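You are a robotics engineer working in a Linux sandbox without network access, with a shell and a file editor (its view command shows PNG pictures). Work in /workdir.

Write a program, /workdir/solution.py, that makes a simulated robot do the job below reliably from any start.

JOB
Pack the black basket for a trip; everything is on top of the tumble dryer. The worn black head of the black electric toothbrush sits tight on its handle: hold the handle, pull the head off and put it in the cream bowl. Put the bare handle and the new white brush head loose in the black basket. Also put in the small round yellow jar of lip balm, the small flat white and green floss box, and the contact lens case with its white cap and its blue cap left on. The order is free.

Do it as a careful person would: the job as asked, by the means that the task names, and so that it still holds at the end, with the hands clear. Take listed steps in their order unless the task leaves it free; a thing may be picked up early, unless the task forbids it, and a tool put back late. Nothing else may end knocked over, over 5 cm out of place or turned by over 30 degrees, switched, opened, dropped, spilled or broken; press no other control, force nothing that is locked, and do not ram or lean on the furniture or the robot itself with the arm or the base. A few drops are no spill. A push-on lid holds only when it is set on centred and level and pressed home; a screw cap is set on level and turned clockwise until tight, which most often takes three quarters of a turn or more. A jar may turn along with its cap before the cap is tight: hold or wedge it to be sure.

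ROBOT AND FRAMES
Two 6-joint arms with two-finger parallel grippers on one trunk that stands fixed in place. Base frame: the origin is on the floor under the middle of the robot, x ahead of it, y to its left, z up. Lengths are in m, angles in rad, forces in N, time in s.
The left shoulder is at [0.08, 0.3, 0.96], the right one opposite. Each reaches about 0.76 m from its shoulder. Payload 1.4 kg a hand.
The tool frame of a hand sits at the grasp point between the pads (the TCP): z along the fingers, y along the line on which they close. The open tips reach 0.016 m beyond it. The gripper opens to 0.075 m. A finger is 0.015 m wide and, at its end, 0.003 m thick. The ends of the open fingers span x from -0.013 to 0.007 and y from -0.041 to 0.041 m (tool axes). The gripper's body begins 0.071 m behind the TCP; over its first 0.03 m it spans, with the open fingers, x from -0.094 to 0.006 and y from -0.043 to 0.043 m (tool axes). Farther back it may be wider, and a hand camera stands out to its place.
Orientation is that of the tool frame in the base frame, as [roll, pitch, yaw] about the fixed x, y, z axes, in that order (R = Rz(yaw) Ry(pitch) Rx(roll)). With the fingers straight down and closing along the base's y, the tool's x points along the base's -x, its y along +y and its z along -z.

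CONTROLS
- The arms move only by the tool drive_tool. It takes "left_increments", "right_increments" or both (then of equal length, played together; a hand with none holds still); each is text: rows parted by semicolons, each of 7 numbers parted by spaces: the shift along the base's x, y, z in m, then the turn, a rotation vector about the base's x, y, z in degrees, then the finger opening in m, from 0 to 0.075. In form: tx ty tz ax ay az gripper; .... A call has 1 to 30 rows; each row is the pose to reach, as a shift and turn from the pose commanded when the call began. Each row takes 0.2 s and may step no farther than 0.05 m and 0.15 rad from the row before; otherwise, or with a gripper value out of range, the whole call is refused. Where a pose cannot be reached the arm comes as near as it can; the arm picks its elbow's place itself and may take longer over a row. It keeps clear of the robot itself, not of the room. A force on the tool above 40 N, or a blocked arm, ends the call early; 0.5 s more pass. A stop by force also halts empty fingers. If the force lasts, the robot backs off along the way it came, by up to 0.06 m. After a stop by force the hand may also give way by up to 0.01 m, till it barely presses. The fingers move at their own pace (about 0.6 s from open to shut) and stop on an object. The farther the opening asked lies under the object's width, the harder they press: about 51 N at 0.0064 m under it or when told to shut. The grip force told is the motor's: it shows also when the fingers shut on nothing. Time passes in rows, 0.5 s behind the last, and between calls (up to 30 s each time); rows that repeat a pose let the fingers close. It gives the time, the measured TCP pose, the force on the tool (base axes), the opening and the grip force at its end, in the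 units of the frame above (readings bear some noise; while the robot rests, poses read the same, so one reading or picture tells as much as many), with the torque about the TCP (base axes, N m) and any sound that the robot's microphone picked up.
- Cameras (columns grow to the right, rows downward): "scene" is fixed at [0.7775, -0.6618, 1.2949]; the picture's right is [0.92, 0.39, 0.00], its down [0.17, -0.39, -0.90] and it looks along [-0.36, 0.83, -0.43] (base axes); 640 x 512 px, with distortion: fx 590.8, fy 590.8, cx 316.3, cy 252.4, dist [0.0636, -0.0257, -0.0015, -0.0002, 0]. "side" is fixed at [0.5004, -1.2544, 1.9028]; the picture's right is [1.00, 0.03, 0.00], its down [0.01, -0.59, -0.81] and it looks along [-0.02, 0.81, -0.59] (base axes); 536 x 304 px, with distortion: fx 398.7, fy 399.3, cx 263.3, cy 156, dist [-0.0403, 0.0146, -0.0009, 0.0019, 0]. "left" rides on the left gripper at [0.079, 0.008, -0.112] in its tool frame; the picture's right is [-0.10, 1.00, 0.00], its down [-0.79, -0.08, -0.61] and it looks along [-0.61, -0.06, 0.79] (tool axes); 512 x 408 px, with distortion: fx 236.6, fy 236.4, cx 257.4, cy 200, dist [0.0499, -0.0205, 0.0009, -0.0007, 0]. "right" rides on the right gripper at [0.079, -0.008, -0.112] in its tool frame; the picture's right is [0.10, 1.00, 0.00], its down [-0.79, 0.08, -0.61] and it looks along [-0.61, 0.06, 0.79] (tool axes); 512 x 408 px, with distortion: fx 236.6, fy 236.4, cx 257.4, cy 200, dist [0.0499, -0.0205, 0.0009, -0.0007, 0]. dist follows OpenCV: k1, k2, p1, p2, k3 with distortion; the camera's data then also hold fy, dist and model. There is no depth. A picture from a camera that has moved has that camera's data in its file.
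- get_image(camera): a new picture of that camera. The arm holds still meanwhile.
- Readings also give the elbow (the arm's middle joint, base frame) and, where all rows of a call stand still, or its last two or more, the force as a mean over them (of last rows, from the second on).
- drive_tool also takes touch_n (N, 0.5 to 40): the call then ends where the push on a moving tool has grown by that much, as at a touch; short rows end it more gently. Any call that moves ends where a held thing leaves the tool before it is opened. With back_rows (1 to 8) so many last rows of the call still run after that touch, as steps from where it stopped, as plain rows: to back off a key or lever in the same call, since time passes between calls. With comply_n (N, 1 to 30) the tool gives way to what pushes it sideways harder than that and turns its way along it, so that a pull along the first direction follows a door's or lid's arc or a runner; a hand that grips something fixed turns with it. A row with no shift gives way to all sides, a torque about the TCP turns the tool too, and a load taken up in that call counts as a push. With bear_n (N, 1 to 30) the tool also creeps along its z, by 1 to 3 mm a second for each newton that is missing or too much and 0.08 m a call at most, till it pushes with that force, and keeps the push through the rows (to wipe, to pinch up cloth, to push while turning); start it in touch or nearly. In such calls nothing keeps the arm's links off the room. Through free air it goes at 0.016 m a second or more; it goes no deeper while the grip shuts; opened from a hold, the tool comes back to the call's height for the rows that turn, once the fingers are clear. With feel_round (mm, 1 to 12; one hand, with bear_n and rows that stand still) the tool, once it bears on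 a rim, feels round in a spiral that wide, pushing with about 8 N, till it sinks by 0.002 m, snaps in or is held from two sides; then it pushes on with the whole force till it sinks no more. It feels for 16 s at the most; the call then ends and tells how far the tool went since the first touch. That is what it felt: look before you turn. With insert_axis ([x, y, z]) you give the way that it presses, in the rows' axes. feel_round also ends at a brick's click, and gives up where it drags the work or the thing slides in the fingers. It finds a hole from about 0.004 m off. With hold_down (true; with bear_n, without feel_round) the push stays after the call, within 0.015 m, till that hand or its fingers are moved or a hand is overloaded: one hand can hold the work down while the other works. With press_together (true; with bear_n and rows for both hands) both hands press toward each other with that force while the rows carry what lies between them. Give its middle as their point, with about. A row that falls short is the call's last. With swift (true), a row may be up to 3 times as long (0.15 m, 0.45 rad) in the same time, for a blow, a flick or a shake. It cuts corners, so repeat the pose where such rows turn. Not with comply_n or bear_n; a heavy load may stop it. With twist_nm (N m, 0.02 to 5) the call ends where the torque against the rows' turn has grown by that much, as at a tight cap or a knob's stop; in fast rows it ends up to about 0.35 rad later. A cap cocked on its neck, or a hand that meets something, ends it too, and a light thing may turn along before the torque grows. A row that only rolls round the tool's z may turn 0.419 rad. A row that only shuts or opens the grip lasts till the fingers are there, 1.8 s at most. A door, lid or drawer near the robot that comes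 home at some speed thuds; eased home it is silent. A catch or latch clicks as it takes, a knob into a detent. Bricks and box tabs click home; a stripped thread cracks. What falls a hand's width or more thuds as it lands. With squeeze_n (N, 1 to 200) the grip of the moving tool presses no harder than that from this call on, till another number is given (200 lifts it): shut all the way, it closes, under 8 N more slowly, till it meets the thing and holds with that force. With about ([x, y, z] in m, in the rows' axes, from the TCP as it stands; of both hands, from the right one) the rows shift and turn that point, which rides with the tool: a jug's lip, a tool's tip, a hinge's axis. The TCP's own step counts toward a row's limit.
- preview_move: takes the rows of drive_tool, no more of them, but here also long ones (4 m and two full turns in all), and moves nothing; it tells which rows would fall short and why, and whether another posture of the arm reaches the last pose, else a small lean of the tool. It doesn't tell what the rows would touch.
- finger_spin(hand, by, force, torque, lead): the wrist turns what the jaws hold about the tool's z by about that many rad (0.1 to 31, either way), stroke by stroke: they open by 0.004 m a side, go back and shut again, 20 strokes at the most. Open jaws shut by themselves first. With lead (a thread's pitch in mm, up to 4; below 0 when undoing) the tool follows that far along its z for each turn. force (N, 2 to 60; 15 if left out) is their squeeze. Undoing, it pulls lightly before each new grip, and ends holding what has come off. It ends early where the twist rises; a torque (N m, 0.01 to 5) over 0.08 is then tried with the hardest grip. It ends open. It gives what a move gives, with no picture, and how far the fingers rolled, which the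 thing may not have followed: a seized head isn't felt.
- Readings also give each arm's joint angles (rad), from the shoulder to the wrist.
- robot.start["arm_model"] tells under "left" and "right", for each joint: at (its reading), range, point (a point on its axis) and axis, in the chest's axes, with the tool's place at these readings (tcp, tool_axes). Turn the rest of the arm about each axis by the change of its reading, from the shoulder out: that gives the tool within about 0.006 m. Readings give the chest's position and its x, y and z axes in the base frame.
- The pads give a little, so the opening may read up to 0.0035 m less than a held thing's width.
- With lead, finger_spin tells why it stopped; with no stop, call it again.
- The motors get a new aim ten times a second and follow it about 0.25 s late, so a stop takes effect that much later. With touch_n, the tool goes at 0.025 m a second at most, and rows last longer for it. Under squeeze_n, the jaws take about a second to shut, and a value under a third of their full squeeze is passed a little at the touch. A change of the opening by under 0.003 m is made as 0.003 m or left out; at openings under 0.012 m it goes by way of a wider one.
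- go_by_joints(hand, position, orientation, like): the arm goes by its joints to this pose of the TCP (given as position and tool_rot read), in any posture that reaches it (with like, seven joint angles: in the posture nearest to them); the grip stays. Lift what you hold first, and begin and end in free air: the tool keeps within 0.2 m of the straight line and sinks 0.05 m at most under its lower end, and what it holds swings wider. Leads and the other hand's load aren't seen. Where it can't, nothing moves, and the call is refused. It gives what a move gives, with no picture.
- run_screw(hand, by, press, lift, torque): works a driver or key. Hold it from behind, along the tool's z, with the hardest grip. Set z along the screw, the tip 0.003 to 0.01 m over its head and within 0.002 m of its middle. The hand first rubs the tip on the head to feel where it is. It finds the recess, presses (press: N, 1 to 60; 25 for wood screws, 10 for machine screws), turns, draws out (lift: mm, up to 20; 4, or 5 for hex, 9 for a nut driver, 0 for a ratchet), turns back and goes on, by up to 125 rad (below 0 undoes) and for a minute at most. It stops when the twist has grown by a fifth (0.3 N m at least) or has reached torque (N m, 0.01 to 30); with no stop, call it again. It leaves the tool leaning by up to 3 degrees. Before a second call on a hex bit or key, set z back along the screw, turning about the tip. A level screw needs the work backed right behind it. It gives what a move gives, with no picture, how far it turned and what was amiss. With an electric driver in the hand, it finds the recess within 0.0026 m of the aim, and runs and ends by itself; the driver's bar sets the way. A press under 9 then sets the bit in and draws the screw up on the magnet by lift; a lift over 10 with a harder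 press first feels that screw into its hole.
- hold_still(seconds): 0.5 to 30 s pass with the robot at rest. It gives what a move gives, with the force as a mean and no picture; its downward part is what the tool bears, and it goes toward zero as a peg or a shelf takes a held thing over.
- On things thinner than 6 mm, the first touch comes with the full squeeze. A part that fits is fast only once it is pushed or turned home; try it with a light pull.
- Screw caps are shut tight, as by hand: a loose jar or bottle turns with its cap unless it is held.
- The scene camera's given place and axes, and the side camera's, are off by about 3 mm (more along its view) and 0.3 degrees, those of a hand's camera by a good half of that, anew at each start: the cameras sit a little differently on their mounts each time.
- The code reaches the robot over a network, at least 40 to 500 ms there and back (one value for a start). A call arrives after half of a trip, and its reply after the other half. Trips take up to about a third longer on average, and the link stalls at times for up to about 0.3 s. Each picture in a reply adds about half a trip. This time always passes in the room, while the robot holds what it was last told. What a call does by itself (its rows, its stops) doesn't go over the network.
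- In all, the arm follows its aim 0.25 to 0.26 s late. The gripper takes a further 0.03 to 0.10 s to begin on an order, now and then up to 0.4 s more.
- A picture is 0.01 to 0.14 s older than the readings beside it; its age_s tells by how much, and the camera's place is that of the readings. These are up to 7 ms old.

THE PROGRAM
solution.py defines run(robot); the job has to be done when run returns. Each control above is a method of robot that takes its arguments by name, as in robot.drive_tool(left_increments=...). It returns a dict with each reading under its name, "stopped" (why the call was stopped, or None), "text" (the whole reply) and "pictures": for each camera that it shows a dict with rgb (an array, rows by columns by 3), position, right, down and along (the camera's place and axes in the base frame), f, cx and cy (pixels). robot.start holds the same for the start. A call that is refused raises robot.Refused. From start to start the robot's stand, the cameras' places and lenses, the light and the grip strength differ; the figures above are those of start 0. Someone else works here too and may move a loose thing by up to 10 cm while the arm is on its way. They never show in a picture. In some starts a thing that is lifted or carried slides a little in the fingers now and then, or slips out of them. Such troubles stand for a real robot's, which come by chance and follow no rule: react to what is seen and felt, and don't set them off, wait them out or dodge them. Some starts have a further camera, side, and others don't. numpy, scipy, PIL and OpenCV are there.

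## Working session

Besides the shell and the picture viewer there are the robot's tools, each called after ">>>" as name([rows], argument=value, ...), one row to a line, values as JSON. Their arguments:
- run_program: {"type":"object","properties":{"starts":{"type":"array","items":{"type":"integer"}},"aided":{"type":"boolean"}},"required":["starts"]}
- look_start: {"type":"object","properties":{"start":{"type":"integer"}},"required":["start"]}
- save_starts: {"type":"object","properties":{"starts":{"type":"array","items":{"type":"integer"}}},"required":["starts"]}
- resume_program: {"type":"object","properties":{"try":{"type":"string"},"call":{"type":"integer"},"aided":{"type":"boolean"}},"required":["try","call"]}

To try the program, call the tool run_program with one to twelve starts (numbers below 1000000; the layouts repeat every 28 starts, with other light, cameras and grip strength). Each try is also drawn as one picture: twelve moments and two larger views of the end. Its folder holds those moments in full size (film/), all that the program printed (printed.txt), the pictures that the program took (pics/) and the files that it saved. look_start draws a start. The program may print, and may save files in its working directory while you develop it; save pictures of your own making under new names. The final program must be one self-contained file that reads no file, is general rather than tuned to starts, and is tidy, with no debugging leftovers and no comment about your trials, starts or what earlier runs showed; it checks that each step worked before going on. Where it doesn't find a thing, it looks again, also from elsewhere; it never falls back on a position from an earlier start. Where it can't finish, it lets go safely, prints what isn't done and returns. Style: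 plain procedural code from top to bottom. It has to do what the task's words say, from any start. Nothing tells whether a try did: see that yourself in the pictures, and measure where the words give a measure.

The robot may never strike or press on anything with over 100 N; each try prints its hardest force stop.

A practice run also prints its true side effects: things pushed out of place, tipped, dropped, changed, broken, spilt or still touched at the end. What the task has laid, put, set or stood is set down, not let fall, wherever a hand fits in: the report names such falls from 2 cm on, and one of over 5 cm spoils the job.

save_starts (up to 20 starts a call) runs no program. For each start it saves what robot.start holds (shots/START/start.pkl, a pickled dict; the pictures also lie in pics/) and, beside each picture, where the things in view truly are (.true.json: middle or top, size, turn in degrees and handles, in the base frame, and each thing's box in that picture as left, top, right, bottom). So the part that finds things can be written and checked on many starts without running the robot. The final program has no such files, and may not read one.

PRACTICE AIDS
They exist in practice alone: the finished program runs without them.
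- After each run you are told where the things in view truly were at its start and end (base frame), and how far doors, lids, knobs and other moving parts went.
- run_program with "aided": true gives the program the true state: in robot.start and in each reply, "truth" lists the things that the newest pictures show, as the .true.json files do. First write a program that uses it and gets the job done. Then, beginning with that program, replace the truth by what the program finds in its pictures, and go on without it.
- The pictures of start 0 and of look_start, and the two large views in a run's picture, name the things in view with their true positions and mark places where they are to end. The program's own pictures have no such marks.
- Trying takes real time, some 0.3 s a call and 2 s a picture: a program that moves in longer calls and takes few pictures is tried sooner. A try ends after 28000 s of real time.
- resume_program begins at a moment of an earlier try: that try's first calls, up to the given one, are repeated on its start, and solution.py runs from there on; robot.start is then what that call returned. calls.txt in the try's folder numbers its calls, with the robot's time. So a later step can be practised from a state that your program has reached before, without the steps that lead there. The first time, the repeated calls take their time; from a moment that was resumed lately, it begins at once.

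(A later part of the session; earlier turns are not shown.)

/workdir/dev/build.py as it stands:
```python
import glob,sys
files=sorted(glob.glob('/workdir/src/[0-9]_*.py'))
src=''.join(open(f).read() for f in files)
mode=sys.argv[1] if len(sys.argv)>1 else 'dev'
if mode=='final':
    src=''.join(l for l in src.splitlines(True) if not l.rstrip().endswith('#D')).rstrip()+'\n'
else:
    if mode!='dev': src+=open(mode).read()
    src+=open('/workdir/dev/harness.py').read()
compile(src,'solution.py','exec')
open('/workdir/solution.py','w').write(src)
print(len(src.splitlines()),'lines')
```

View /workdir/dev/v1.png

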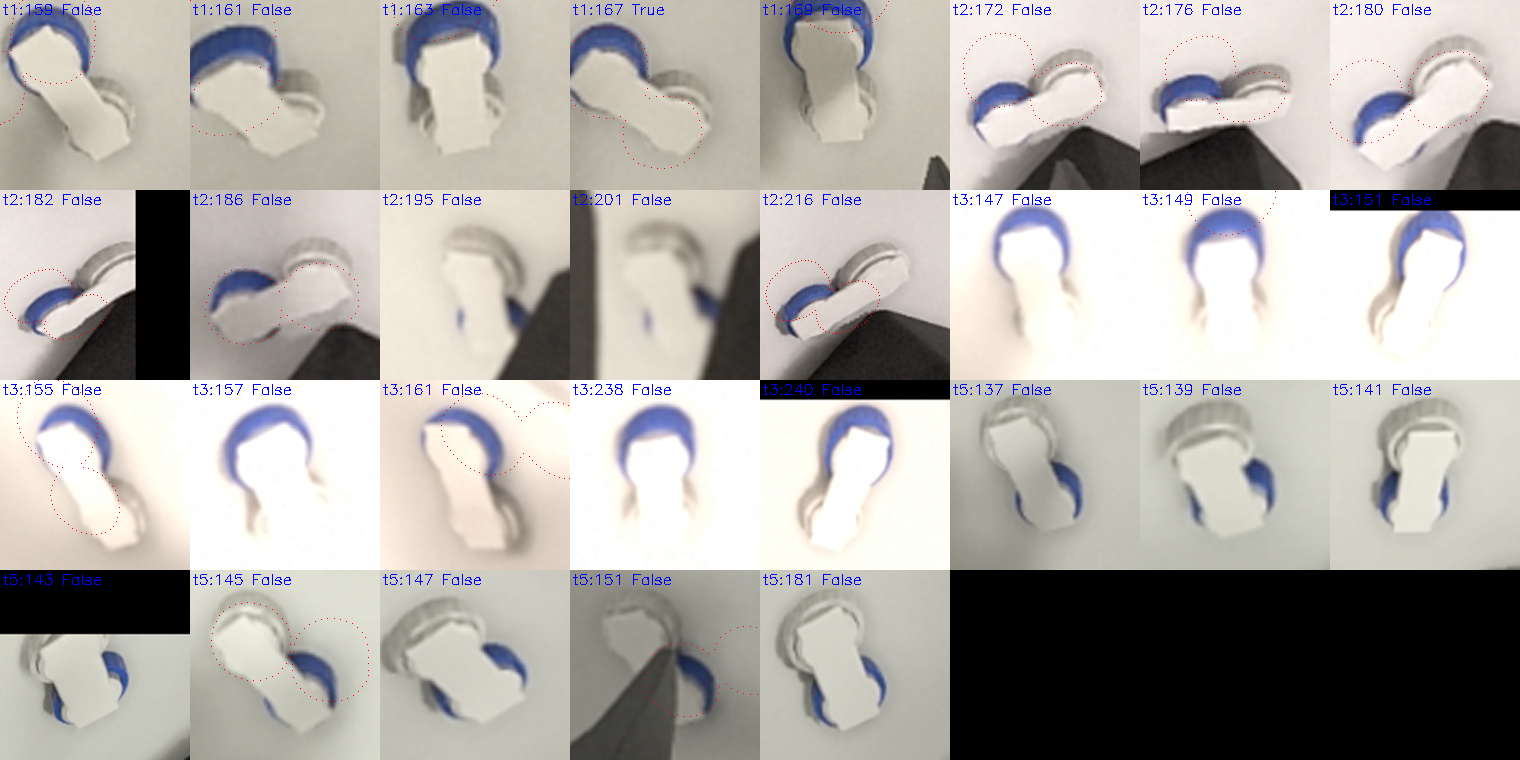

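View /workdir/dev/v.png

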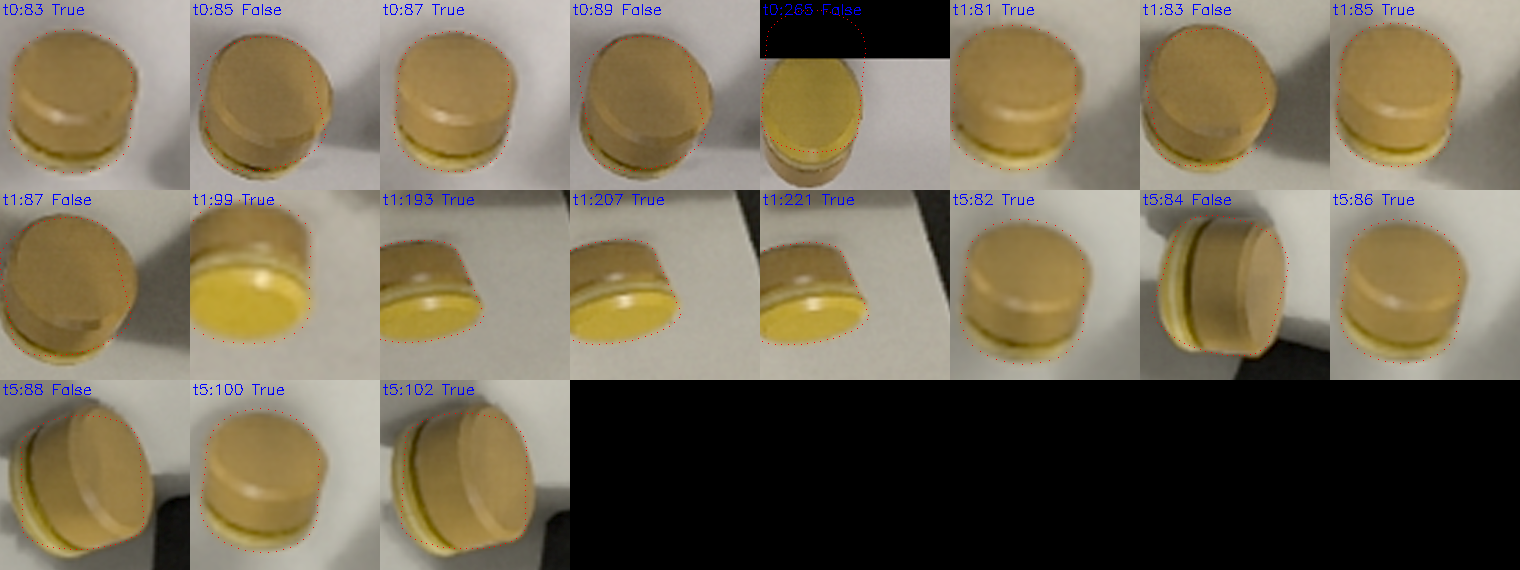

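```bash
cd /workdir/dev; python build.py
```

```text
1712 lines
```

>>> run_program(starts=[62,63,64,65,66,67,68,69,70,71,72,73], aided=true)

```text
start 62: the program ran to its end; ended at 392 s after 221 calls; force stops 0; side effects: none; picture: runs/027_start62/film.png
truly, at the start (base frame, m): electric toothbrush middle [0.556, 0.12, 0.866], turned -90.0 degrees; black brush basket top [0.53, -0.02, 0.853], turned 0.0 degrees; lip balm jar middle [0.59, -0.13, 0.863], turned -90.0 degrees; sealed floss box middle [0.52, 0.22, 0.858], turned -90.0 degrees; contact lens case middle [0.5, -0.14, 0.856], turned 0.0 degrees; new brush head middle [0.569, -0.231, 0.856], turned 0.0 degrees; tumble dryer start button middle [0.354, -0.235, 0.76], slid to -0.0 (shut 0.0, open 0.002); tumble dryer water tank middle [0.428, 0.208, 0.768], slid to 0.0 (shut 0.0, open 0.2); washing machine start button middle [0.374, 0.395, 0.76], slid to -0.0 (shut 0.0, open 0.002); white lens case cap middle [0.484, -0.14, 0.86], turned 0.0 degrees; worn brush head middle [0.439, 0.12, 0.865], turned -90.0 degrees; blue lens case cap middle [0.516, -0.14, 0.86], turned 0.0 degrees; tumble dryer power button middle [0.354, -0.13, 0.76], slid to -0.0 (shut 0.0, open 0.002); washing machine power button middle [0.374, 0.5, 0.76], slid to -0.0 (shut 0.0, open 0.002); lather bowl middle [0.65, 0.22, 0.873], turned -90.0 degrees; blue hand towel middle [0.631, 0.485, 0.858], its own corners [[0.478, 0.384, 0.855], [0.778, 0.384, 0.854], [0.779, 0.392, 0.863], [0.481, 0.393, 0.864]], 58% lying open
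truly, at the end (base frame, m): electric toothbrush middle [0.541, -0.043, 0.884], turned -93.0 degrees; black brush basket top [0.532, -0.02, 0.853], turned 0.0 degrees; lip balm jar middle [0.568, -0.01, 0.867], turned -66.0 degrees; sealed floss box middle [0.502, -0.029, 0.862], turned -174.0 degrees; new brush head middle [0.502, 0.008, 0.872], turned -74.0 degrees; tumble dryer start button middle [0.354, -0.235, 0.76], slid to -0.0 (shut 0.0, open 0.002); tumble dryer power button middle [0.354, -0.13, 0.76], slid to -0.0 (shut 0.0, open 0.002); blue hand towel middle [0.631, 0.485, 0.858], its own corners [[0.478, 0.384, 0.855], [0.778, 0.384, 0.854], [0.779, 0.392, 0.863], [0.481, 0.393, 0.864]], 58% lying open; lather bowl middle [0.65, 0.22, 0.873], turned -90.0 degrees; worn brush head middle [0.659, 0.224, 0.881], turned 164.0 degrees; black brush basket middle [0.532, -0.02, 0.895], turned 0.0 degrees; white lens case cap middle [0.538, -0.029, 0.864], turned 95.0 degrees; blue lens case cap middle [0.536, 0.003, 0.865], turned 95.0 degrees
truly, parts that move: tumble dryer start button slides from 0 (shut) to 2 (open) mm: -0 at the start, -0 to -0 on the way, -0 at the end; tumble dryer water tank slides from 0 (shut) to 200 (open) mm: 0 at the start, 0 to 0 on the way, 0 at the end; washing machine start button slides from 0 (shut) to 2 (open) mm: -0 at the start, -0 to -0 on the way, -0 at the end; tumble dryer power button slides from 0 (shut) to 2 (open) mm: -0 at the start, -0 to -0 on the way, -0 at the end; washing machine power button slides from 0 (shut) to 2 (open) mm: -0 at the start, -0 to -0 on the way, -0 at the end; tumble dryer program dial turns from 0 (shut) to 315 (open) degrees: 0 at the start, 0 to 0 on the way, 0 at the end; toothbrush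 power button slides from 0 (shut) to 3 (open) mm: 0.7 at the start, -0 to 0.7 on the way, -0 at the end

start 63: the program ran to its end; ended at 311 s after 217 calls; force stops 0; side effects: none; picture: runs/027_start63/film.png
truly, at the start (base frame, m): electric toothbrush middle [0.506, 0.22, 0.866], turned -90.0 degrees; black brush basket top [0.48, 0.08, 0.853], turned 0.0 degrees; lip balm jar middle [0.54, -0.03, 0.863], turned -90.0 degrees; sealed floss box middle [0.47, 0.32, 0.858], turned -90.0 degrees; contact lens case middle [0.45, -0.04, 0.856], turned 0.0 degrees; new brush head middle [0.519, -0.131, 0.856], turned 0.0 degrees; worn brush head middle [0.389, 0.22, 0.865], turned -90.0 degrees; tumble dryer water tank middle [0.378, 0.308, 0.768], slid to 0.0 (shut 0.0, open 0.2); lather bowl middle [0.6, 0.32, 0.873], turned -90.0 degrees; tumble dryer start button middle [0.304, -0.135, 0.76], slid to -0.0 (shut 0.0, open 0.002); tumble dryer program dial middle [0.296, 0.125, 0.776], turned to 0.0 degrees (shut 0.0, open 315.0); black brush basket middle [0.48, 0.08, 0.895], turned 0.0 degrees; white lens case cap middle [0.434, -0.04, 0.86], turned 0.0 degrees; blue lens case cap middle [0.466, -0.04, 0.86], turned 0.0 degrees; blue hand towel middle [0.581, 0.585, 0.858], its own corners [[0.428, 0.484, 0.855], [0.728, 0.484, 0.854], [0.729, 0.492, 0.863], [0.431, 0.493, 0.864]], 58% lying open; tooth mug middle [0.7, -0.1, 0.898], turned -90.0 degrees
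truly, at the end (base frame, m): electric toothbrush middle [0.48, 0.079, 0.884], turned -103.0 degrees; black brush basket top [0.48, 0.08, 0.853], turned 0.0 degrees; lip balm jar middle [0.533, 0.098, 0.867], turned -79.0 degrees; sealed floss box middle [0.447, 0.073, 0.862], turned -180.0 degrees; new brush head middle [0.455, 0.103, 0.871], turned -85.0 degrees; tumble dryer water tank middle [0.378, 0.308, 0.768], slid to 0.0 (shut 0.0, open 0.2); worn brush head middle [0.593, 0.32, 0.882], turned 0.0 degrees; lather bowl middle [0.598, 0.319, 0.873], turned -90.0 degrees; tumble dryer program dial middle [0.296, 0.125, 0.776], turned to 0.0 degrees (shut 0.0, open 315.0); tumble dryer start button middle [0.304, -0.135, 0.76], slid to -0.0 (shut 0.0, open 0.002); blue lens case cap middle [0.495, 0.102, 0.864], turned 86.0 degrees; black brush basket middle [0.48, 0.08, 0.895], turned 0.0 degrees; white lens case cap middle [0.493, 0.07, 0.864], turned 86.0 degrees; blue hand towel middle [0.581, 0.585, 0.858], its own corners [[0.428, 0.484, 0.855], [0.728, 0.484, 0.854], [0.729, 0.492, 0.863], [0.431, 0.493, 0.864]], 58% lying open
truly, parts that move: tumble dryer water tank slides from 0 (shut) to 200 (open) mm: 0 at the start, 0 to 0 on the way, 0 at the end; tumble dryer start button slides from 0 (shut) to 2 (open) mm: -0 at the start, -0 to -0 on the way, -0 at the end; tumble dryer program dial turns from 0 (shut) to 315 (open) degrees: 0 at the start, 0 to 0 on the way, 0 at the end; tumble dryer power button slides from 0 (shut) to 2 (open) mm: -0 at the start, -0 to -0 on the way, -0 at the end; toothbrush power button slides from 0 (shut) to 3 (open) mm: -0 at the start, -0 to -0 on the way, -0 at the end; washing machine program dial turns from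 0 (shut) to 315 (open) degrees: 0 at the start, 0 to 0 on the way, 0 at the end

start 64: the program ran to its end; ended at 376 s after 261 calls; force stops 0; side effects: none; picture: runs/027_start64/film.png
truly, at the start (base frame, m): electric toothbrush middle [0.506, 0.17, 0.866], turned -90.0 degrees; black brush basket top [0.48, 0.03, 0.853], turned 0.0 degrees; lip balm jar middle [0.54, -0.08, 0.863], turned -90.0 degrees; sealed floss box middle [0.47, 0.27, 0.858], turned -90.0 degrees; contact lens case middle [0.45, -0.09, 0.856], turned 0.0 degrees; new brush head middle [0.519, -0.181, 0.856], turned 0.0 degrees; tumble dryer water tank middle [0.378, 0.258, 0.768], slid to 0.0 (shut 0.0, open 0.2); worn brush head middle [0.389, 0.17, 0.865], turned -90.0 degrees; tumble dryer start button middle [0.304, -0.185, 0.76], slid to -0.0 (shut 0.0, open 0.002); lather bowl middle [0.6, 0.27, 0.873], turned -90.0 degrees; washing machine start button middle [0.324, 0.445, 0.76], slid to -0.0 (shut 0.0, open 0.002); white lens case cap middle [0.434, -0.09, 0.86], turned 0.0 degrees; blue lens case cap middle [0.466, -0.09, 0.86], turned 0.0 degrees; tumble dryer program dial middle [0.296, 0.075, 0.776], turned to 0.0 degrees (shut 0.0, open 315.0); black brush basket middle [0.48, 0.03, 0.895], turned 0.0 degrees; blue hand towel middle [0.581, 0.535, 0.858], its own corners [[0.428, 0.434, 0.855], [0.728, 0.434, 0.854], [0.729, 0.442, 0.863], [0.431, 0.443, 0.864]], 58% lying open
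truly, at the end (base frame, m): electric toothbrush middle [0.482, 0.018, 0.884], turned 84.0 degrees; black brush basket top [0.48, 0.031, 0.853], turned 0.0 degrees; lip balm jar middle [0.531, 0.045, 0.867], turned -77.0 degrees; sealed floss box middle [0.447, 0.025, 0.862], turned -179.0 degrees; new brush head middle [0.463, 0.064, 0.871], turned -100.0 degrees; tumble dryer water tank middle [0.378, 0.258, 0.768], slid to 0.0 (shut 0.0, open 0.2); tumble dryer start button middle [0.304, -0.185, 0.76], slid to -0.0 (shut 0.0, open 0.002); worn brush head middle [0.599, 0.275, 0.882], turned -98.0 degrees; lather bowl middle [0.6, 0.27, 0.873], turned -90.0 degrees; blue hand towel middle [0.581, 0.535, 0.858], its own corners [[0.428, 0.434, 0.855], [0.728, 0.434, 0.854], [0.729, 0.442, 0.863], [0.431, 0.443, 0.864]], 58% lying open; tumble dryer program dial middle [0.296, 0.075, 0.776], turned to 0.0 degrees (shut 0.0, open 315.0); tumble dryer power button middle [0.304, -0.08, 0.76], slid to -0.0 (shut 0.0, open 0.002); blue lens case cap middle [0.495, 0.049, 0.864], turned 85.0 degrees; black brush basket middle [0.48, 0.031, 0.895], turned 0.0 degrees; white lens case cap middle [0.492, 0.017, 0.864], turned 85.0 degrees; laundry pod middle [0.499, 0.73, 0.863], turned -86.0 degrees
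truly, parts that move: tumble dryer water tank slides from 0 (shut) to 200 (open) mm: 0 at the start, 0 to 0 on the way, 0 at the end; tumble dryer start button slides from 0 (shut) to 2 (open) mm: -0 at the start, -0 to -0 on the way, -0 at the end; washing machine start button slides from 0 (shut) to 2 (open) mm: -0 at the start, -0 to -0 on the way, -0 at the end; tumble dryer program dial turns from 0 (shut) to 315 (open) degrees: 0 at the start, 0 to 0 on the way, 0 at the end; washing machine program dial turns from 0 (shut) to 315 (open) degrees: 0 at the start, 0 to 0 on the way, 0 at the end; tumble dryer power button slides from 0 (shut) to 2 (open) mm: -0 at the start, -0 to -0 on the way, -0 at the end; toothbrush power button slides from 0 (shut) to 3 (open) mm: -0 at the start, -0 to -0 on the way, -0 at the end; tumble dryer door turns from 0 (shut) to 130 (open) degrees: 0 at the start, 0 to 0 on the way, 0 at the end

start 65: the program ran to its end; ended at 323 s after 219 calls; force stops 0; side effects: none; picture: runs/027_start65/film.png
truly, at the start (base frame, m): electric toothbrush middle [0.556, 0.12, 0.866], turned -90.0 degrees; black brush basket top [0.53, -0.02, 0.853], turned 0.0 degrees; lip balm jar middle [0.59, -0.13, 0.863], turned -90.0 degrees; sealed floss box middle [0.52, 0.22, 0.858], turned -90.0 degrees; contact lens case middle [0.5, -0.14, 0.856], turned 0.0 degrees; new brush head middle [0.569, -0.231, 0.856], turned 0.0 degrees; tumble dryer start button middle [0.354, -0.235, 0.76], slid to -0.0 (shut 0.0, open 0.002); tumble dryer water tank middle [0.428, 0.208, 0.768], slid to 0.0 (shut 0.0, open 0.2); washing machine start button middle [0.374, 0.395, 0.76], slid to -0.0 (shut 0.0, open 0.002);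 white lens case cap middle [0.484, -0.14, 0.86], turned 0.0 degrees; worn brush head middle [0.439, 0.12, 0.865], turned -90.0 degrees; blue lens case cap middle [0.516, -0.14, 0.86], turned 0.0 degrees; tumble dryer power button middle [0.354, -0.13, 0.76], slid to -0.0 (shut 0.0, open 0.002); washing machine power button middle [0.374, 0.5, 0.76], slid to -0.0 (shut 0.0, open 0.002); lather bowl middle [0.65, 0.22, 0.873], turned -90.0 degrees; tumble dryer program dial middle [0.346, 0.025, 0.776], turned to 0.0 degrees (shut 0.0, open 315.0)
truly, at the end (base frame, m): electric toothbrush middle [0.536, -0.02, 0.894], turned 87.0 degrees; black brush basket top [0.53, -0.021, 0.853], turned 0.0 degrees; lip balm jar middle [0.58, -0.009, 0.867], turned -70.0 degrees; sealed floss box middle [0.507, -0.033, 0.862], turned -179.0 degrees; new brush head middle [0.499, -0.014, 0.877], turned -61.0 degrees; washing machine start button middle [0.374, 0.395, 0.76], slid to -0.0 (shut 0.0, open 0.002); tumble dryer start button middle [0.354, -0.235, 0.76], slid to -0.0 (shut 0.0, open 0.002); tumble dryer water tank middle [0.428, 0.208, 0.768], slid to 0.0 (shut 0.0, open 0.2); tumble dryer power button middle [0.354, -0.13, 0.76], slid to -0.0 (shut 0.0, open 0.002); blue hand towel middle [0.631, 0.485, 0.858], its own corners [[0.478, 0.384, 0.855], [0.778, 0.384, 0.854], [0.779, 0.392, 0.863], [0.481, 0.393, 0.864]], 58% lying open; lather bowl middle [0.65, 0.22, 0.873], turned -90.0 degrees; worn brush head middle [0.663, 0.214, 0.881], turned 178.0 degrees; white lens case cap middle [0.544, -0.038, 0.864], turned 92.0 degrees; black brush basket middle [0.53, -0.021, 0.895], turned 0.0 degrees; tumble dryer program dial middle [0.346, 0.025, 0.776], turned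 to 0.0 degrees (shut 0.0, open 315.0); blue lens case cap middle [0.542, -0.006, 0.864], turned 92.0 degrees
truly, parts that move: tumble dryer start button slides from 0 (shut) to 2 (open) mm: -0 at the start, -0 to -0 on the way, -0 at the end; tumble dryer water tank slides from 0 (shut) to 200 (open) mm: 0 at the start, 0 to 0 on the way, 0 at the end; washing machine start button slides from 0 (shut) to 2 (open) mm: -0 at the start, -0 to -0 on the way, -0 at the end; tumble dryer power button slides from 0 (shut) to 2 (open) mm: -0 at the start, -0 to -0 on the way, -0 at the end; washing machine power button slides from 0 (shut) to 2 (open) mm: -0 at the start, -0 to -0 on the way, -0 at the end; tumble dryer program dial turns from 0 (shut) to 315 (open) degrees: 0 at the start, 0 to 0 on the way, 0 at the end; toothbrush power button slides from 0 (shut) to 3 (open) mm: 0.7 at the start, -0 to 0.7 on the way, -0 at the end; washing machine program dial turns from 0 (shut) to 315 (open) degrees: 0 at the start, 0 to 0 on the way, 0 at the end

start 66: the program ran to its end; ended at 413 s after 218 calls; force stops 0; side effects: none; picture: runs/027_start66/film.png
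truly, at the start (base frame, m): electric toothbrush middle [0.506, 0.22, 0.866], turned -90.0 degrees; black brush basket top [0.48, 0.08, 0.853], turned 0.0 degrees; lip balm jar middle [0.54, -0.03, 0.863], turned -90.0 degrees; sealed floss box middle [0.47, 0.32, 0.858], turned -90.0 degrees; contact lens case middle [0.45, -0.04, 0.856], turned 0.0 degrees; new brush head middle [0.519, -0.131, 0.856], turned 0.0 degrees; worn brush head middle [0.389, 0.22, 0.865], turned -90.0 degrees; tumble dryer water tank middle [0.378, 0.308, 0.768], slid to 0.0 (shut 0.0, open 0.2); lather bowl middle [0.6, 0.32, 0.873], turned -90.0 degrees; tumble dryer start button middle [0.304, -0.135, 0.76], slid to -0.0 (shut 0.0, open 0.002); tumble dryer program dial middle [0.296, 0.125, 0.776], turned to 0.0 degrees (shut 0.0, open 315.0); black brush basket middle [0.48, 0.08, 0.895], turned 0.0 degrees; washing machine start button middle [0.324, 0.495, 0.76], slid to -0.0 (shut 0.0, open 0.002); white lens case cap middle [0.434, -0.04, 0.86], turned 0.0 degrees; blue lens case cap middle [0.466, -0.04, 0.86], turned 0.0 degrees; blue hand towel middle [0.581, 0.585, 0.858], its own corners [[0.428, 0.484, 0.855], [0.728, 0.484, 0.854], [0.729, 0.492, 0.863], [0.431, 0.493, 0.864]], 58% lying open
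truly, at the end (base frame, m): electric toothbrush middle [0.476, 0.07, 0.884], turned -101.0 degrees; black brush basket top [0.48, 0.08, 0.853], turned 0.0 degrees; lip balm jar middle [0.535, 0.091, 0.867], turned -76.0 degrees; sealed floss box middle [0.447, 0.074, 0.862], turned -179.0 degrees; new brush head middle [0.458, 0.113, 0.869], turned 156.0 degrees; tumble dryer water tank middle [0.378, 0.308, 0.768], slid to 0.0 (shut 0.0, open 0.2); lather bowl middle [0.6, 0.32, 0.873], turned -90.0 degrees; worn brush head middle [0.608, 0.323, 0.88], turned 8.0 degrees; tumble dryer program dial middle [0.296, 0.125, 0.776], turned to 0.0 degrees (shut 0.0, open 315.0); blue lens case cap middle [0.494, 0.1, 0.864], turned 84.0 degrees; black brush basket middle [0.48, 0.08, 0.895], turned 0.0 degrees; tumble dryer start button middle [0.304, -0.135, 0.76], slid to -0.0 (shut 0.0, open 0.002); white lens case cap middle [0.491, 0.068, 0.864], turned 84.0 degrees; blue hand towel middle [0.581, 0.585, 0.858], its own corners [[0.428, 0.484, 0.855], [0.728, 0.484, 0.854], [0.729, 0.492, 0.863], [0.431, 0.493, 0.864]], 58% lying open
truly, parts that move: tumble dryer water tank slides from 0 (shut) to 200 (open) mm: 0 at the start, 0 to 0 on the way, 0 at the end; tumble dryer start button slides from 0 (shut) to 2 (open) mm: -0 at the start, -0 to -0 on the way, -0 at the end; tumble dryer program dial turns from 0 (shut) to 315 (open) degrees: 0 at the start, 0 to 0 on the way, 0 at the end; washing machine start button slides from 0 (shut) to 2 (open) mm: -0 at the start, -0 to -0 on the way, -0 at the end; tumble dryer power button slides from 0 (shut) to 2 (open) mm: -0 at the start, -0 to -0 on the way, -0 at the end; toothbrush power button slides from 0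 (shut) to 3 (open) mm: -0 at the start, -0 to -0 on the way, -0 at the end; tumble dryer door turns from 0 (shut) to 130 (open) degrees: 0 at the start, 0 to 0 on the way, 0 at the end; washing machine program dial turns from 0 (shut) to 315 (open) degrees: 0 at the start, 0 to 0 on the way, 0 at the end

start 67: the program ran to its end; ended at 375 s after 219 calls; force stops 0; side effects: none; picture: runs/027_start67/film.png
truly, at the start (base frame, m): electric toothbrush middle [0.506, 0.17, 0.866], turned -90.0 degrees; black brush basket top [0.48, 0.03, 0.853], turned 0.0 degrees; lip balm jar middle [0.54, -0.08, 0.863], turned -90.0 degrees; sealed floss box middle [0.47, 0.27, 0.858], turned -90.0 degrees; contact lens case middle [0.45, -0.09, 0.856], turned 0.0 degrees; new brush head middle [0.519, -0.181, 0.856], turned 0.0 degrees; tumble dryer water tank middle [0.378, 0.258, 0.768], slid to 0.0 (shut 0.0, open 0.2); worn brush head middle [0.389, 0.17, 0.865], turned -90.0 degrees; tumble dryer start button middle [0.304, -0.185, 0.76], slid to -0.0 (shut 0.0, open 0.002); lather bowl middle [0.6, 0.27, 0.873], turned -90.0 degrees; white lens case cap middle [0.434, -0.09, 0.86], turned 0.0 degrees; blue lens case cap middle [0.466, -0.09, 0.86], turned 0.0 degrees; tumble dryer program dial middle [0.296, 0.075, 0.776], turned to 0.0 degrees (shut 0.0, open 315.0); black brush basket middle [0.48, 0.03, 0.895], turned 0.0 degrees; blue hand towel middle [0.581, 0.535, 0.858], its own corners [[0.428, 0.434, 0.855], [0.728, 0.434, 0.854], [0.729, 0.442, 0.863], [0.431, 0.443, 0.864]], 58% lying open; tooth mug middle [0.7, -0.15, 0.898], turned -90.0 degrees
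truly, at the end (base frame, m): electric toothbrush middle [0.49, 0.002, 0.884], turned -89.0 degrees; black brush basket top [0.479, 0.029, 0.853], turned 0.0 degrees; lip balm jar middle [0.524, 0.044, 0.867], turned -75.0 degrees; sealed floss box middle [0.441, 0.017, 0.862], turned -174.0 degrees; new brush head middle [0.459, 0.047, 0.87], turned 64.0 degrees; tumble dryer water tank middle [0.378, 0.258, 0.768], slid to 0.0 (shut 0.0, open 0.2); tumble dryer start button middle [0.304, -0.185, 0.76], slid to -0.0 (shut 0.0, open 0.002); lather bowl middle [0.6, 0.27, 0.873], turned -90.0 degrees; worn brush head middle [0.607, 0.278, 0.883], turned 116.0 degrees; blue hand towel middle [0.581, 0.535, 0.858], its own corners [[0.428, 0.434, 0.855], [0.728, 0.434, 0.854], [0.729, 0.442, 0.863], [0.431, 0.443, 0.864]], 58% lying open; tumble dryer program dial middle [0.296, 0.075, 0.776], turned to 0.0 degrees (shut 0.0, open 315.0); blue lens case cap middle [0.48, 0.048, 0.865], turned 91.0 degrees; tumble dryer power button middle [0.304, -0.08, 0.76], slid to -0.0 (shut 0.0, open 0.002); black brush basket middle [0.479, 0.029, 0.895], turned 0.0 degrees; white lens case cap middle [0.481, 0.016, 0.864], turned 91.0 degrees; washing machine program dial middle [0.316, 0.705, 0.776], turned to 0.0 degrees (shut 0.0, open 315.0)
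truly, parts that move: tumble dryer water tank slides from 0 (shut) to 200 (open) mm: 0 at the start, 0 to 0 on the way, 0 at the end; tumble dryer start button slides from 0 (shut) to 2 (open) mm: -0 at the start, -0 to -0 on the way, -0 at the end; tumble dryer program dial turns from 0 (shut) to 315 (open) degrees: 0 at the start, 0 to 0 on the way, 0 at the end; washing machine program dial turns from 0 (shut) to 315 (open) degrees: 0 at the start, 0 to 0 on the way, 0 at the end; toothbrush power button slides from 0 (shut) to 3 (open) mm: -0 at the start, -0 to -0 on the way, -0 at the end; tumble dryer power button slides from 0 (shut) to 2 (open) mm: -0 at the start, -0 to -0 on the way, -0 at the end

start 68: the program ran to its end; ended at 327 s after 221 calls; force stops 0; side effects: none; picture: runs/027_start68/film.png
truly, at the start (base frame, m): electric toothbrush middle [0.556, 0.12, 0.866], turned -90.0 degrees; black brush basket top [0.53, -0.02, 0.853], turned 0.0 degrees; lip balm jar middle [0.59, -0.13, 0.863], turned -90.0 degrees; sealed floss box middle [0.52, 0.22, 0.858], turned -90.0 degrees; contact lens case middle [0.5, -0.14, 0.856], turned 0.0 degrees; new brush head middle [0.569, -0.231, 0.856], turned 0.0 degrees; tumble dryer start button middle [0.354, -0.235, 0.76], slid to -0.0 (shut 0.0, open 0.002); tumble dryer water tank middle [0.428, 0.208, 0.768], slid to 0.0 (shut 0.0, open 0.2); washing machine start button middle [0.374, 0.395, 0.76], slid to -0.0 (shut 0.0, open 0.002); worn brush head middle [0.439, 0.12, 0.865], turned -90.0 degrees; white lens case cap middle [0.484, -0.14, 0.86], turned 0.0 degrees; blue lens case cap middle [0.516, -0.14, 0.86], turned 0.0 degrees; tumble dryer power button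 middle [0.354, -0.13, 0.76], slid to -0.0 (shut 0.0, open 0.002); washing machine power button middle [0.374, 0.5, 0.76], slid to -0.0 (shut 0.0, open 0.002); lather bowl middle [0.65, 0.22, 0.873], turned -90.0 degrees; tumble dryer program dial middle [0.346, 0.025, 0.776], turned to 0.0 degrees (shut 0.0, open 315.0)
truly, at the end (base frame, m): electric toothbrush middle [0.54, -0.025, 0.9], turned 60.0 degrees; black brush basket top [0.528, -0.02, 0.853], turned 0.0 degrees; lip balm jar middle [0.575, -0.008, 0.867], turned -67.0 degrees; sealed floss box middle [0.499, -0.031, 0.862], turned -180.0 degrees; new brush head middle [0.5, -0.022, 0.882], turned 105.0 degrees; tumble dryer start button middle [0.354, -0.235, 0.76], slid to -0.0 (shut 0.0, open 0.002); tumble dryer water tank middle [0.428, 0.208, 0.768], slid to 0.0 (shut 0.0, open 0.2); tumble dryer power button middle [0.354, -0.13, 0.76], slid to -0.0 (shut 0.0, open 0.002); blue hand towel middle [0.631, 0.485, 0.858], its own corners [[0.478, 0.384, 0.855], [0.778, 0.384, 0.854], [0.779, 0.392, 0.863], [0.481, 0.393, 0.864]], 58% lying open; lather bowl middle [0.65, 0.22, 0.873], turned -90.0 degrees; worn brush head middle [0.662, 0.22, 0.881], turned 157.0 degrees; white lens case cap middle [0.535, -0.034, 0.868], turned 91.0 degrees; black brush basket middle [0.528, -0.02, 0.895], turned 0.0 degrees; tumble dryer program dial middle [0.346, 0.025, 0.776], turned to 0.0 degrees (shut 0.0, open 315.0); laundry pod middle [0.549, 0.68, 0.863], turned -86.0 degrees; blue lens case cap middle [0.535, -0.002, 0.868], turned 91.0 degrees
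truly, parts that move: tumble dryer start button slides from 0 (shut) to 2 (open) mm: -0 at the start, -0 to -0 on the way, -0 at the end; tumble dryer water tank slides from 0 (shut) to 200 (open) mm: 0 at the start, 0 to 0 on the way, 0 at the end; washing machine start button slides from 0 (shut) to 2 (open) mm: -0 at the start, -0 to -0 on the way, -0 at the end; tumble dryer power button slides from 0 (shut) to 2 (open) mm: -0 at the start, -0 to -0 on the way, -0 at the end; washing machine power button slides from 0 (shut) to 2 (open) mm: -0 at the start, -0 to -0 on the way, -0 at the end; tumble dryer program dial turns from 0 (shut) to 315 (open) degrees: 0 at the start, 0 to 0 on the way, 0 at the end; toothbrush power button slides from 0 (shut) to 3 (open) mm: 0.7 at the start, -0 to 0.7 on the way, -0 at the end; washing machine program dial turns from 0 (shut) to 315 (open) degrees: 0 at the start, 0 to 0 on the way, 0 at the end

start 69: the program ran to its end; ended at 301 s after 215 calls; force stops 0; side effects: none; picture: runs/027_start69/film.png
truly, at the start (base frame, m): electric toothbrush middle [0.506, 0.22, 0.866], turned -90.0 degrees; black brush basket top [0.48, 0.08, 0.853], turned 0.0 degrees; lip balm jar middle [0.54, -0.03, 0.863], turned -90.0 degrees; sealed floss box middle [0.47, 0.32, 0.858], turned -90.0 degrees; contact lens case middle [0.45, -0.04, 0.856], turned 0.0 degrees; new brush head middle [0.519, -0.131, 0.856], turned 0.0 degrees; worn brush head middle [0.389, 0.22, 0.865], turned -90.0 degrees; tumble dryer water tank middle [0.378, 0.308, 0.768], slid to 0.0 (shut 0.0, open 0.2); lather bowl middle [0.6, 0.32, 0.873], turned -90.0 degrees; tumble dryer program dial middle [0.296, 0.125,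 0.776], turned to 0.0 degrees (shut 0.0, open 315.0); black brush basket middle [0.48, 0.08, 0.895], turned 0.0 degrees; washing machine start button middle [0.324, 0.495, 0.76], slid to -0.0 (shut 0.0, open 0.002); white lens case cap middle [0.434, -0.04, 0.86], turned 0.0 degrees; blue lens case cap middle [0.466, -0.04, 0.86], turned 0.0 degrees; blue hand towel middle [0.581, 0.585, 0.858], its own corners [[0.428, 0.484, 0.855], [0.728, 0.484, 0.854], [0.729, 0.492, 0.863], [0.431, 0.493, 0.864]], 58% lying open; tooth mug middle [0.7, -0.1, 0.898], turned -90.0 degrees
truly, at the end (base frame, m): electric toothbrush middle [0.481, 0.077, 0.884], turned -100.0 degrees; lip balm jar middle [0.532, 0.099, 0.867], turned -87.0 degrees; sealed floss box middle [0.449, 0.075, 0.862], turned 179.0 degrees; new brush head middle [0.453, 0.107, 0.87], turned -65.0 degrees; tumble dryer water tank middle [0.378, 0.308, 0.768], slid to 0.0 (shut 0.0, open 0.2); lather bowl middle [0.6, 0.32, 0.873], turned -90.0 degrees; worn brush head middle [0.613, 0.315, 0.881], turned 154.0 degrees; tumble dryer start button middle [0.304, -0.135, 0.76], slid to -0.0 (shut 0.0, open 0.002); tumble dryer program dial middle [0.296, 0.125, 0.776], turned to 0.0 degrees (shut 0.0, open 315.0); black brush basket middle [0.48, 0.08, 0.895], turned 0.0 degrees; blue lens case cap middle [0.495, 0.098, 0.864], turned 88.0 degrees; blue hand towel middle [0.581, 0.585, 0.858], its own corners [[0.428, 0.484, 0.855], [0.728, 0.484, 0.854], [0.729, 0.492, 0.863], [0.431, 0.493, 0.864]], 58% lying open; white lens case cap middle [0.494, 0.066, 0.864], turned 88.0 degrees
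truly, parts that move: tumble dryer water tank slides from 0 (shut) to 200 (open) mm: 0 at the start, 0 to 0 on the way, 0 at the end; tumble dryer program dial turns from 0 (shut) to 315 (open) degrees: 0 at the start, 0 to 0 on the way, 0 at the end; washing machine start button slides from 0 (shut) to 2 (open) mm: -0 at the start, -0 to -0 on the way, -0 at the end; tumble dryer power button slides from 0 (shut) to 2 (open) mm: -0 at the start, -0 to -0 on the way, -0 at the end; tumble dryer start button slides from 0 (shut) to 2 (open) mm: -0 at the start, -0 to -0 on the way, -0 at the end; toothbrush power button slides from 0 (shut) to 3 (open) mm: -0 at the start, -0 to -0 on the way, -0 at the end; tumble dryer door turns from 0 (shut) to 130 (open) degrees: 0 at the start, 0 to 0 on the way, 0 at the end; washing machine program dial turns from 0 (shut) to 315 (open) degrees: 0 at the start, 0 to 0 on the way, 0 at the end

start 70: the program ran to its end; ended at 344 s after 226 calls; force stops 0; side effects: none; picture: runs/027_start70/film.png
truly, at the start (base frame, m): electric toothbrush middle [0.506, 0.17, 0.866], turned -90.0 degrees; black brush basket top [0.48, 0.03, 0.853], turned 0.0 degrees; lip balm jar middle [0.54, -0.08, 0.863], turned -90.0 degrees; sealed floss box middle [0.47, 0.27, 0.858], turned -90.0 degrees; contact lens case middle [0.45, -0.09, 0.856], turned 0.0 degrees; new brush head middle [0.519, -0.181, 0.856], turned 0.0 degrees; tumble dryer water tank middle [0.378, 0.258, 0.768], slid to 0.0 (shut 0.0, open 0.2); worn brush head middle [0.389, 0.17, 0.865], turned -90.0 degrees; washing machine start button middle [0.324, 0.445, 0.76], slid to -0.0 (shut 0.0, open 0.002); lather bowl middle [0.6,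 0.27, 0.873], turned -90.0 degrees; white lens case cap middle [0.434, -0.09, 0.86], turned 0.0 degrees; blue lens case cap middle [0.466, -0.09, 0.86], turned 0.0 degrees; tumble dryer program dial middle [0.296, 0.075, 0.776], turned to 0.0 degrees (shut 0.0, open 315.0); black brush basket middle [0.48, 0.03, 0.895], turned 0.0 degrees; blue hand towel middle [0.581, 0.535, 0.858], its own corners [[0.428, 0.434, 0.855], [0.728, 0.434, 0.854], [0.729, 0.442, 0.863], [0.431, 0.443, 0.864]], 58% lying open; tooth mug middle [0.7, -0.15, 0.898], turned -90.0 degrees
truly, at the end (base frame, m): electric toothbrush middle [0.485, 0.018, 0.884], turned 88.0 degrees; black brush basket top [0.48, 0.03, 0.853], turned 0.0 degrees; lip balm jar middle [0.53, 0.047, 0.867], turned -84.0 degrees; sealed floss box middle [0.446, 0.02, 0.862], turned -180.0 degrees; new brush head middle [0.462, 0.055, 0.869], turned 16.0 degrees; tumble dryer water tank middle [0.378, 0.258, 0.768], slid to 0.0 (shut 0.0, open 0.2); worn brush head middle [0.595, 0.271, 0.882], turned -5.0 degrees; tumble dryer start button middle [0.304, -0.185, 0.76], slid to -0.0 (shut 0.0, open 0.002); lather bowl middle [0.599, 0.269, 0.873], turned -91.0 degrees; blue hand towel middle [0.581, 0.535, 0.858], its own corners [[0.428, 0.434, 0.855], [0.728, 0.434, 0.854], [0.729, 0.442, 0.863], [0.431, 0.443, 0.864]], 58% lying open; tumble dryer program dial middle [0.296, 0.075, 0.776], turned to 0.0 degrees (shut 0.0, open 315.0); tumble dryer power button middle [0.304, -0.08, 0.76], slid to -0.0 (shut 0.0, open 0.002); black brush basket middle [0.48, 0.03, 0.895], turned 0.0 degrees; blue lens case cap middle [0.494, 0.042, 0.864], turned 86.0 degrees; white lens case cap middle [0.492, 0.01, 0.864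], turned 86.0 degrees; washing machine program dial middle [0.316, 0.705, 0.776], turned to 0.0 degrees (shut 0.0, open 315.0)
truly, parts that move: tumble dryer water tank slides from 0 (shut) to 200 (open) mm: 0 at the start, 0 to 0 on the way, 0 at the end; washing machine start button slides from 0 (shut) to 2 (open) mm: -0 at the start, -0 to -0 on the way, -0 at the end; tumble dryer program dial turns from 0 (shut) to 315 (open) degrees: 0 at the start, 0 to 0 on the way, 0 at the end; washing machine program dial turns from 0 (shut) to 315 (open) degrees: 0 at the start, 0 to 0 on the way, 0 at the end; toothbrush power button slides from 0 (shut) to 3 (open) mm: -0 at the start, -0 to -0 on the way, -0 at the end; tumble dryer door turns from 0 (shut) to 130 (open) degrees: 0 at the start, 0 to 0 on the way, 0 at the end; tumble dryer start button slides from 0 (shut) to 2 (open) mm: -0 at the start, -0 to -0 on the way, -0 at the end; tumble dryer power button slides from 0 (shut) to 2 (open) mm: -0 at the start, -0 to -0 on the way, -0 at the end

start 71: the program ran to its end; ended at 375 s after 219 calls; force stops 0; side effects: none; picture: runs/027_start71/film.png
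truly, at the start (base frame, m): electric toothbrush middle [0.556, 0.12, 0.866], turned -90.0 degrees; black brush basket top [0.53, -0.02, 0.853], turned 0.0 degrees; lip balm jar middle [0.59, -0.13, 0.863], turned -90.0 degrees; sealed floss box middle [0.52, 0.22, 0.858], turned -90.0 degrees; contact lens case middle [0.5, -0.14, 0.856], turned 0.0 degrees; new brush head middle [0.569, -0.231, 0.856], turned 0.0 degrees; tumble dryer start button middle [0.354, -0.235, 0.76], slid to -0.0 (shut 0.0, open 0.002); tumble dryer water tank middle [0.428, 0.208, 0.768], slid to 0.0 (shut 0.0, open 0.2); washing machine start button middle [0.374, 0.395, 0.76], slid to -0.0 (shut 0.0, open 0.002); white lens case cap middle [0.484, -0.14, 0.86], turned 0.0 degrees; worn brush head middle [0.439, 0.12, 0.865], turned -90.0 degrees; blue lens case cap middle [0.516, -0.14, 0.86], turned 0.0 degrees; tumble dryer power button middle [0.354, -0.13, 0.76], slid to -0.0 (shut 0.0, open 0.002); washing machine power button middle [0.374, 0.5, 0.76], slid to -0.0 (shut 0.0, open 0.002); lather bowl middle [0.65, 0.22, 0.873], turned -90.0 degrees; blue hand towel middle [0.631, 0.485, 0.858], its own corners [[0.478, 0.384, 0.855], [0.778, 0.384, 0.854], [0.779, 0.392, 0.863], [0.481, 0.393, 0.864]], 58% lying open
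truly, at the end (base frame, m): electric toothbrush middle [0.536, -0.029, 0.89], turned -67.0 degrees; black brush basket top [0.53, -0.02, 0.853], turned 0.0 degrees; lip balm jar middle [0.577, -0.006, 0.867], turned -67.0 degrees; sealed floss box middle [0.505, -0.024, 0.862], turned -178.0 degrees; new brush head middle [0.536, -0.015, 0.872], turned -157.0 degrees; tumble dryer start button middle [0.354, -0.235, 0.76], slid to -0.0 (shut 0.0, open 0.002); tumble dryer water tank middle [0.428, 0.208, 0.768], slid to 0.0 (shut 0.0, open 0.2); tumble dryer power button middle [0.354, -0.13, 0.76], slid to -0.0 (shut 0.0, open 0.002); blue hand towel middle [0.631, 0.485, 0.858], its own corners [[0.478, 0.384, 0.855], [0.778, 0.384, 0.854], [0.779, 0.392, 0.863], [0.481, 0.393, 0.864]], 58% lying open; worn brush head middle [0.649, 0.224, 0.881], turned -54.0 degrees; lather bowl middle [0.652, 0.217, 0.873], turned -86.0 degrees; tumble dryer program dial middle [0.346, 0.025, 0.776], turned to 0.0 degrees (shut 0.0, open 315.0); blue lens case cap middle [0.495, 0.006, 0.883], turned 89.0 degrees; black brush basket middle [0.53, -0.02, 0.895], turned 0.0 degrees
truly, parts that move: tumble dryer start button slides from 0 (shut) to 2 (open) mm: -0 at the start, -0 to -0 on the way, -0 at the end; tumble dryer water tank slides from 0 (shut) to 200 (open) mm: 0 at the start, 0 to 0 on the way, 0 at the end; washing machine start button slides from 0 (shut) to 2 (open) mm: -0 at the start, -0 to -0 on the way, -0 at the end; tumble dryer power button slides from 0 (shut) to 2 (open) mm: -0 at the start, -0 to -0 on the way, -0 at the end; washing machine power button slides from 0 (shut) to 2 (open) mm: -0 at the start, -0 to -0 on the way, -0 at the end; tumble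 dryer program dial turns from 0 (shut) to 315 (open) degrees: 0 at the start, 0 to 0 on the way, 0 at the end; toothbrush power button slides from 0 (shut) to 3 (open) mm: -0 at the start, -0 to -0 on the way, -0 at the end; washing machine program dial turns from 0 (shut) to 315 (open) degrees: 0 at the start, 0 to 0 on the way, 0 at the end

start 72: the program ran to its end; ended at 365 s after 220 calls; force stops 0; side effects: none; picture: runs/027_start72/film.png
truly, at the start (base frame, m): electric toothbrush middle [0.506, 0.22, 0.866], turned -90.0 degrees; black brush basket top [0.48, 0.08, 0.853], turned 0.0 degrees; lip balm jar middle [0.54, -0.03, 0.863], turned -90.0 degrees; sealed floss box middle [0.47, 0.32, 0.858], turned -90.0 degrees; contact lens case middle [0.45, -0.04, 0.856], turned 0.0 degrees; new brush head middle [0.519, -0.131, 0.856], turned 0.0 degrees; worn brush head middle [0.389, 0.22, 0.865], turned -90.0 degrees; tumble dryer water tank middle [0.378, 0.308, 0.768], slid to 0.0 (shut 0.0, open 0.2); lather bowl middle [0.6, 0.32, 0.873], turned -90.0 degrees; tumble dryer program dial middle [0.296, 0.125, 0.776], turned to 0.0 degrees (shut 0.0, open 315.0); black brush basket middle [0.48, 0.08, 0.895], turned 0.0 degrees; washing machine start button middle [0.324, 0.495, 0.76], slid to -0.0 (shut 0.0, open 0.002); white lens case cap middle [0.434, -0.04, 0.86], turned 0.0 degrees; blue lens case cap middle [0.466, -0.04, 0.86], turned 0.0 degrees; blue hand towel middle [0.581, 0.585, 0.858], its own corners [[0.428, 0.484, 0.855], [0.728, 0.484, 0.854], [0.729, 0.492, 0.863], [0.431, 0.493, 0.864]], 58% lying open; tooth mug middle [0.7, -0.1, 0.898], turned -90.0 degrees
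truly, at the end (base frame, m): electric toothbrush middle [0.487, 0.07, 0.884], turned -102.0 degrees; black brush basket top [0.479, 0.08, 0.853], turned 0.0 degrees; lip balm jar middle [0.532, 0.1, 0.867], turned -88.0 degrees; sealed floss box middle [0.446, 0.069, 0.862], turned -178.0 degrees; new brush head middle [0.459, 0.1, 0.872], turned -99.0 degrees; tumble dryer water tank middle [0.378, 0.308, 0.768], slid to 0.0 (shut 0.0, open 0.2); worn brush head middle [0.611, 0.322, 0.883], turned -106.0 degrees; lather bowl middle [0.611, 0.316, 0.873], turned -91.0 degrees; tumble dryer start button middle [0.304, -0.135, 0.76], slid to -0.0 (shut 0.0, open 0.002); tumble dryer program dial middle [0.296, 0.125, 0.776], turned to 0.0 degrees (shut 0.0, open 315.0); blue lens case cap middle [0.496, 0.101, 0.864], turned 86.0 degrees; black brush basket middle [0.479, 0.08, 0.895], turned 0.0 degrees; white lens case cap middle [0.494, 0.069, 0.864], turned 86.0 degrees; blue hand towel middle [0.581, 0.585, 0.858], its own corners [[0.428, 0.484, 0.855], [0.728, 0.484, 0.854], [0.729, 0.492, 0.863], [0.431, 0.493, 0.864]], 58% lying open
truly, parts that move: tumble dryer water tank slides from 0 (shut) to 200 (open) mm: 0 at the start, 0 to 0 on the way, 0 at the end; tumble dryer program dial turns from 0 (shut) to 315 (open) degrees: 0 at the start, 0 to 0 on the way, 0 at the end; washing machine start button slides from 0 (shut) to 2 (open) mm: -0 at the start, -0 to -0 on the way, -0 at the end; tumble dryer power button slides from 0 (shut) to 2 (open) mm: -0 at the start, -0 to -0 on the way, -0 at the end; toothbrush power button slides from 0 (shut) to 3 (open) mm: -0 at the start, -0 to -0 on the way, -0 at the end; tumble dryer door turns from 0 (shut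) to 130 (open) degrees: 0 at the start, 0 to 0 on the way, 0 at the end; washing machine program dial turns from 0 (shut) to 315 (open) degrees: 0 at the start, 0 to 0 on the way, 0 at the end; tumble dryer start button slides from 0 (shut) to 2 (open) mm: -0 at the start, -0 to -0 on the way, -0 at the end

start 73: the program ran to its end; ended at 366 s after 226 calls; force stops 0; side effects: none; picture: runs/027_start73/film.png
truly, at the start (base frame, m): electric toothbrush middle [0.506, 0.17, 0.866], turned -90.0 degrees; black brush basket top [0.48, 0.03, 0.853], turned 0.0 degrees; lip balm jar middle [0.54, -0.08, 0.863], turned -90.0 degrees; sealed floss box middle [0.47, 0.27, 0.858], turned -90.0 degrees; contact lens case middle [0.45, -0.09, 0.856], turned 0.0 degrees; new brush head middle [0.519, -0.181, 0.856], turned 0.0 degrees; tumble dryer water tank middle [0.378, 0.258, 0.768], slid to 0.0 (shut 0.0, open 0.2); worn brush head middle [0.389, 0.17, 0.865], turned -90.0 degrees; tumble dryer start button middle [0.304, -0.185, 0.76], slid to -0.0 (shut 0.0, open 0.002); lather bowl middle [0.6, 0.27, 0.873], turned -90.0 degrees; washing machine start button middle [0.324, 0.445, 0.76], slid to -0.0 (shut 0.0, open 0.002); white lens case cap middle [0.434, -0.09, 0.86], turned 0.0 degrees; blue lens case cap middle [0.466, -0.09, 0.86], turned 0.0 degrees; tumble dryer program dial middle [0.296, 0.075, 0.776], turned to 0.0 degrees (shut 0.0, open 315.0); black brush basket middle [0.48, 0.03, 0.895], turned 0.0 degrees; blue hand towel middle [0.581, 0.535, 0.858], its own corners [[0.428, 0.434, 0.855], [0.728, 0.434, 0.854], [0.729, 0.442, 0.863], [0.431, 0.443, 0.864]], 58% lying open
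truly, at the end (base frame, m): electric toothbrush middle [0.486, 0.02, 0.884], turned 91.0 degrees; black brush basket top [0.48, 0.031, 0.853], turned 0.0 degrees; lip balm jar middle [0.53, 0.052, 0.867], turned -56.0 degrees; sealed floss box middle [0.443, 0.028, 0.862], turned -180.0 degrees; new brush head middle [0.456, 0.042, 0.876], turned 22.0 degrees; tumble dryer water tank middle [0.378, 0.258, 0.768], slid to 0.0 (shut 0.0, open 0.2); worn brush head middle [0.597, 0.301, 0.882], turned -147.0 degrees; tumble dryer start button middle [0.304, -0.185, 0.76], slid to -0.0 (shut 0.0, open 0.002); lather bowl middle [0.601, 0.276, 0.873], turned -97.0 degrees; blue hand towel middle [0.581, 0.535, 0.858], its own corners [[0.428, 0.434, 0.855], [0.728, 0.434, 0.854], [0.729, 0.442, 0.863], [0.431, 0.443, 0.864]], 58% lying open; tumble dryer program dial middle [0.296, 0.075, 0.776], turned to 0.0 degrees (shut 0.0, open 315.0); blue lens case cap middle [0.495, 0.052, 0.864], turned 87.0 degrees; tumble dryer power button middle [0.304, -0.08, 0.76], slid to -0.0 (shut 0.0, open 0.002); black brush basket middle [0.48, 0.031, 0.895], turned 0.0 degrees; white lens case cap middle [0.494, 0.02, 0.864], turned 87.0 degrees; washing machine program dial middle [0.316, 0.705, 0.776], turned to 0.0 degrees (shut 0.0, open 315.0)
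truly, parts that move: tumble dryer water tank slides from 0 (shut) to 200 (open) mm: 0 at the start, 0 to 0 on the way, 0 at the end; tumble dryer start button slides from 0 (shut) to 2 (open) mm: -0 at the start, -0 to -0 on the way, -0 at the end; washing machine start button slides from 0 (shut) to 2 (open) mm: -0 at the start, -0 to -0 on the way, -0 at the end; tumble dryer program dial turns from 0 (shut) to 315 (open) degrees: 0 at the start, 0 to 0 on the way, 0 at the end; tumble dryer power button slides from 0 (shut) to 2 (open) mm: -0 at the start, -0 to -0 on the way, -0 at the end; washing machine program dial turns from 0 (shut) to 315 (open) degrees: 0 at the start, 0 to 0 on the way, 0 at the end; toothbrush power button slides from 0 (shut) to 3 (open) mm: -0 at the start, -0 to -0 on the way, -0 at the end; tumble dryer door turns from 0 (shut) to 130 (open) degrees: 0 at the start, 0 to 0 on the way, 0 at the end
```

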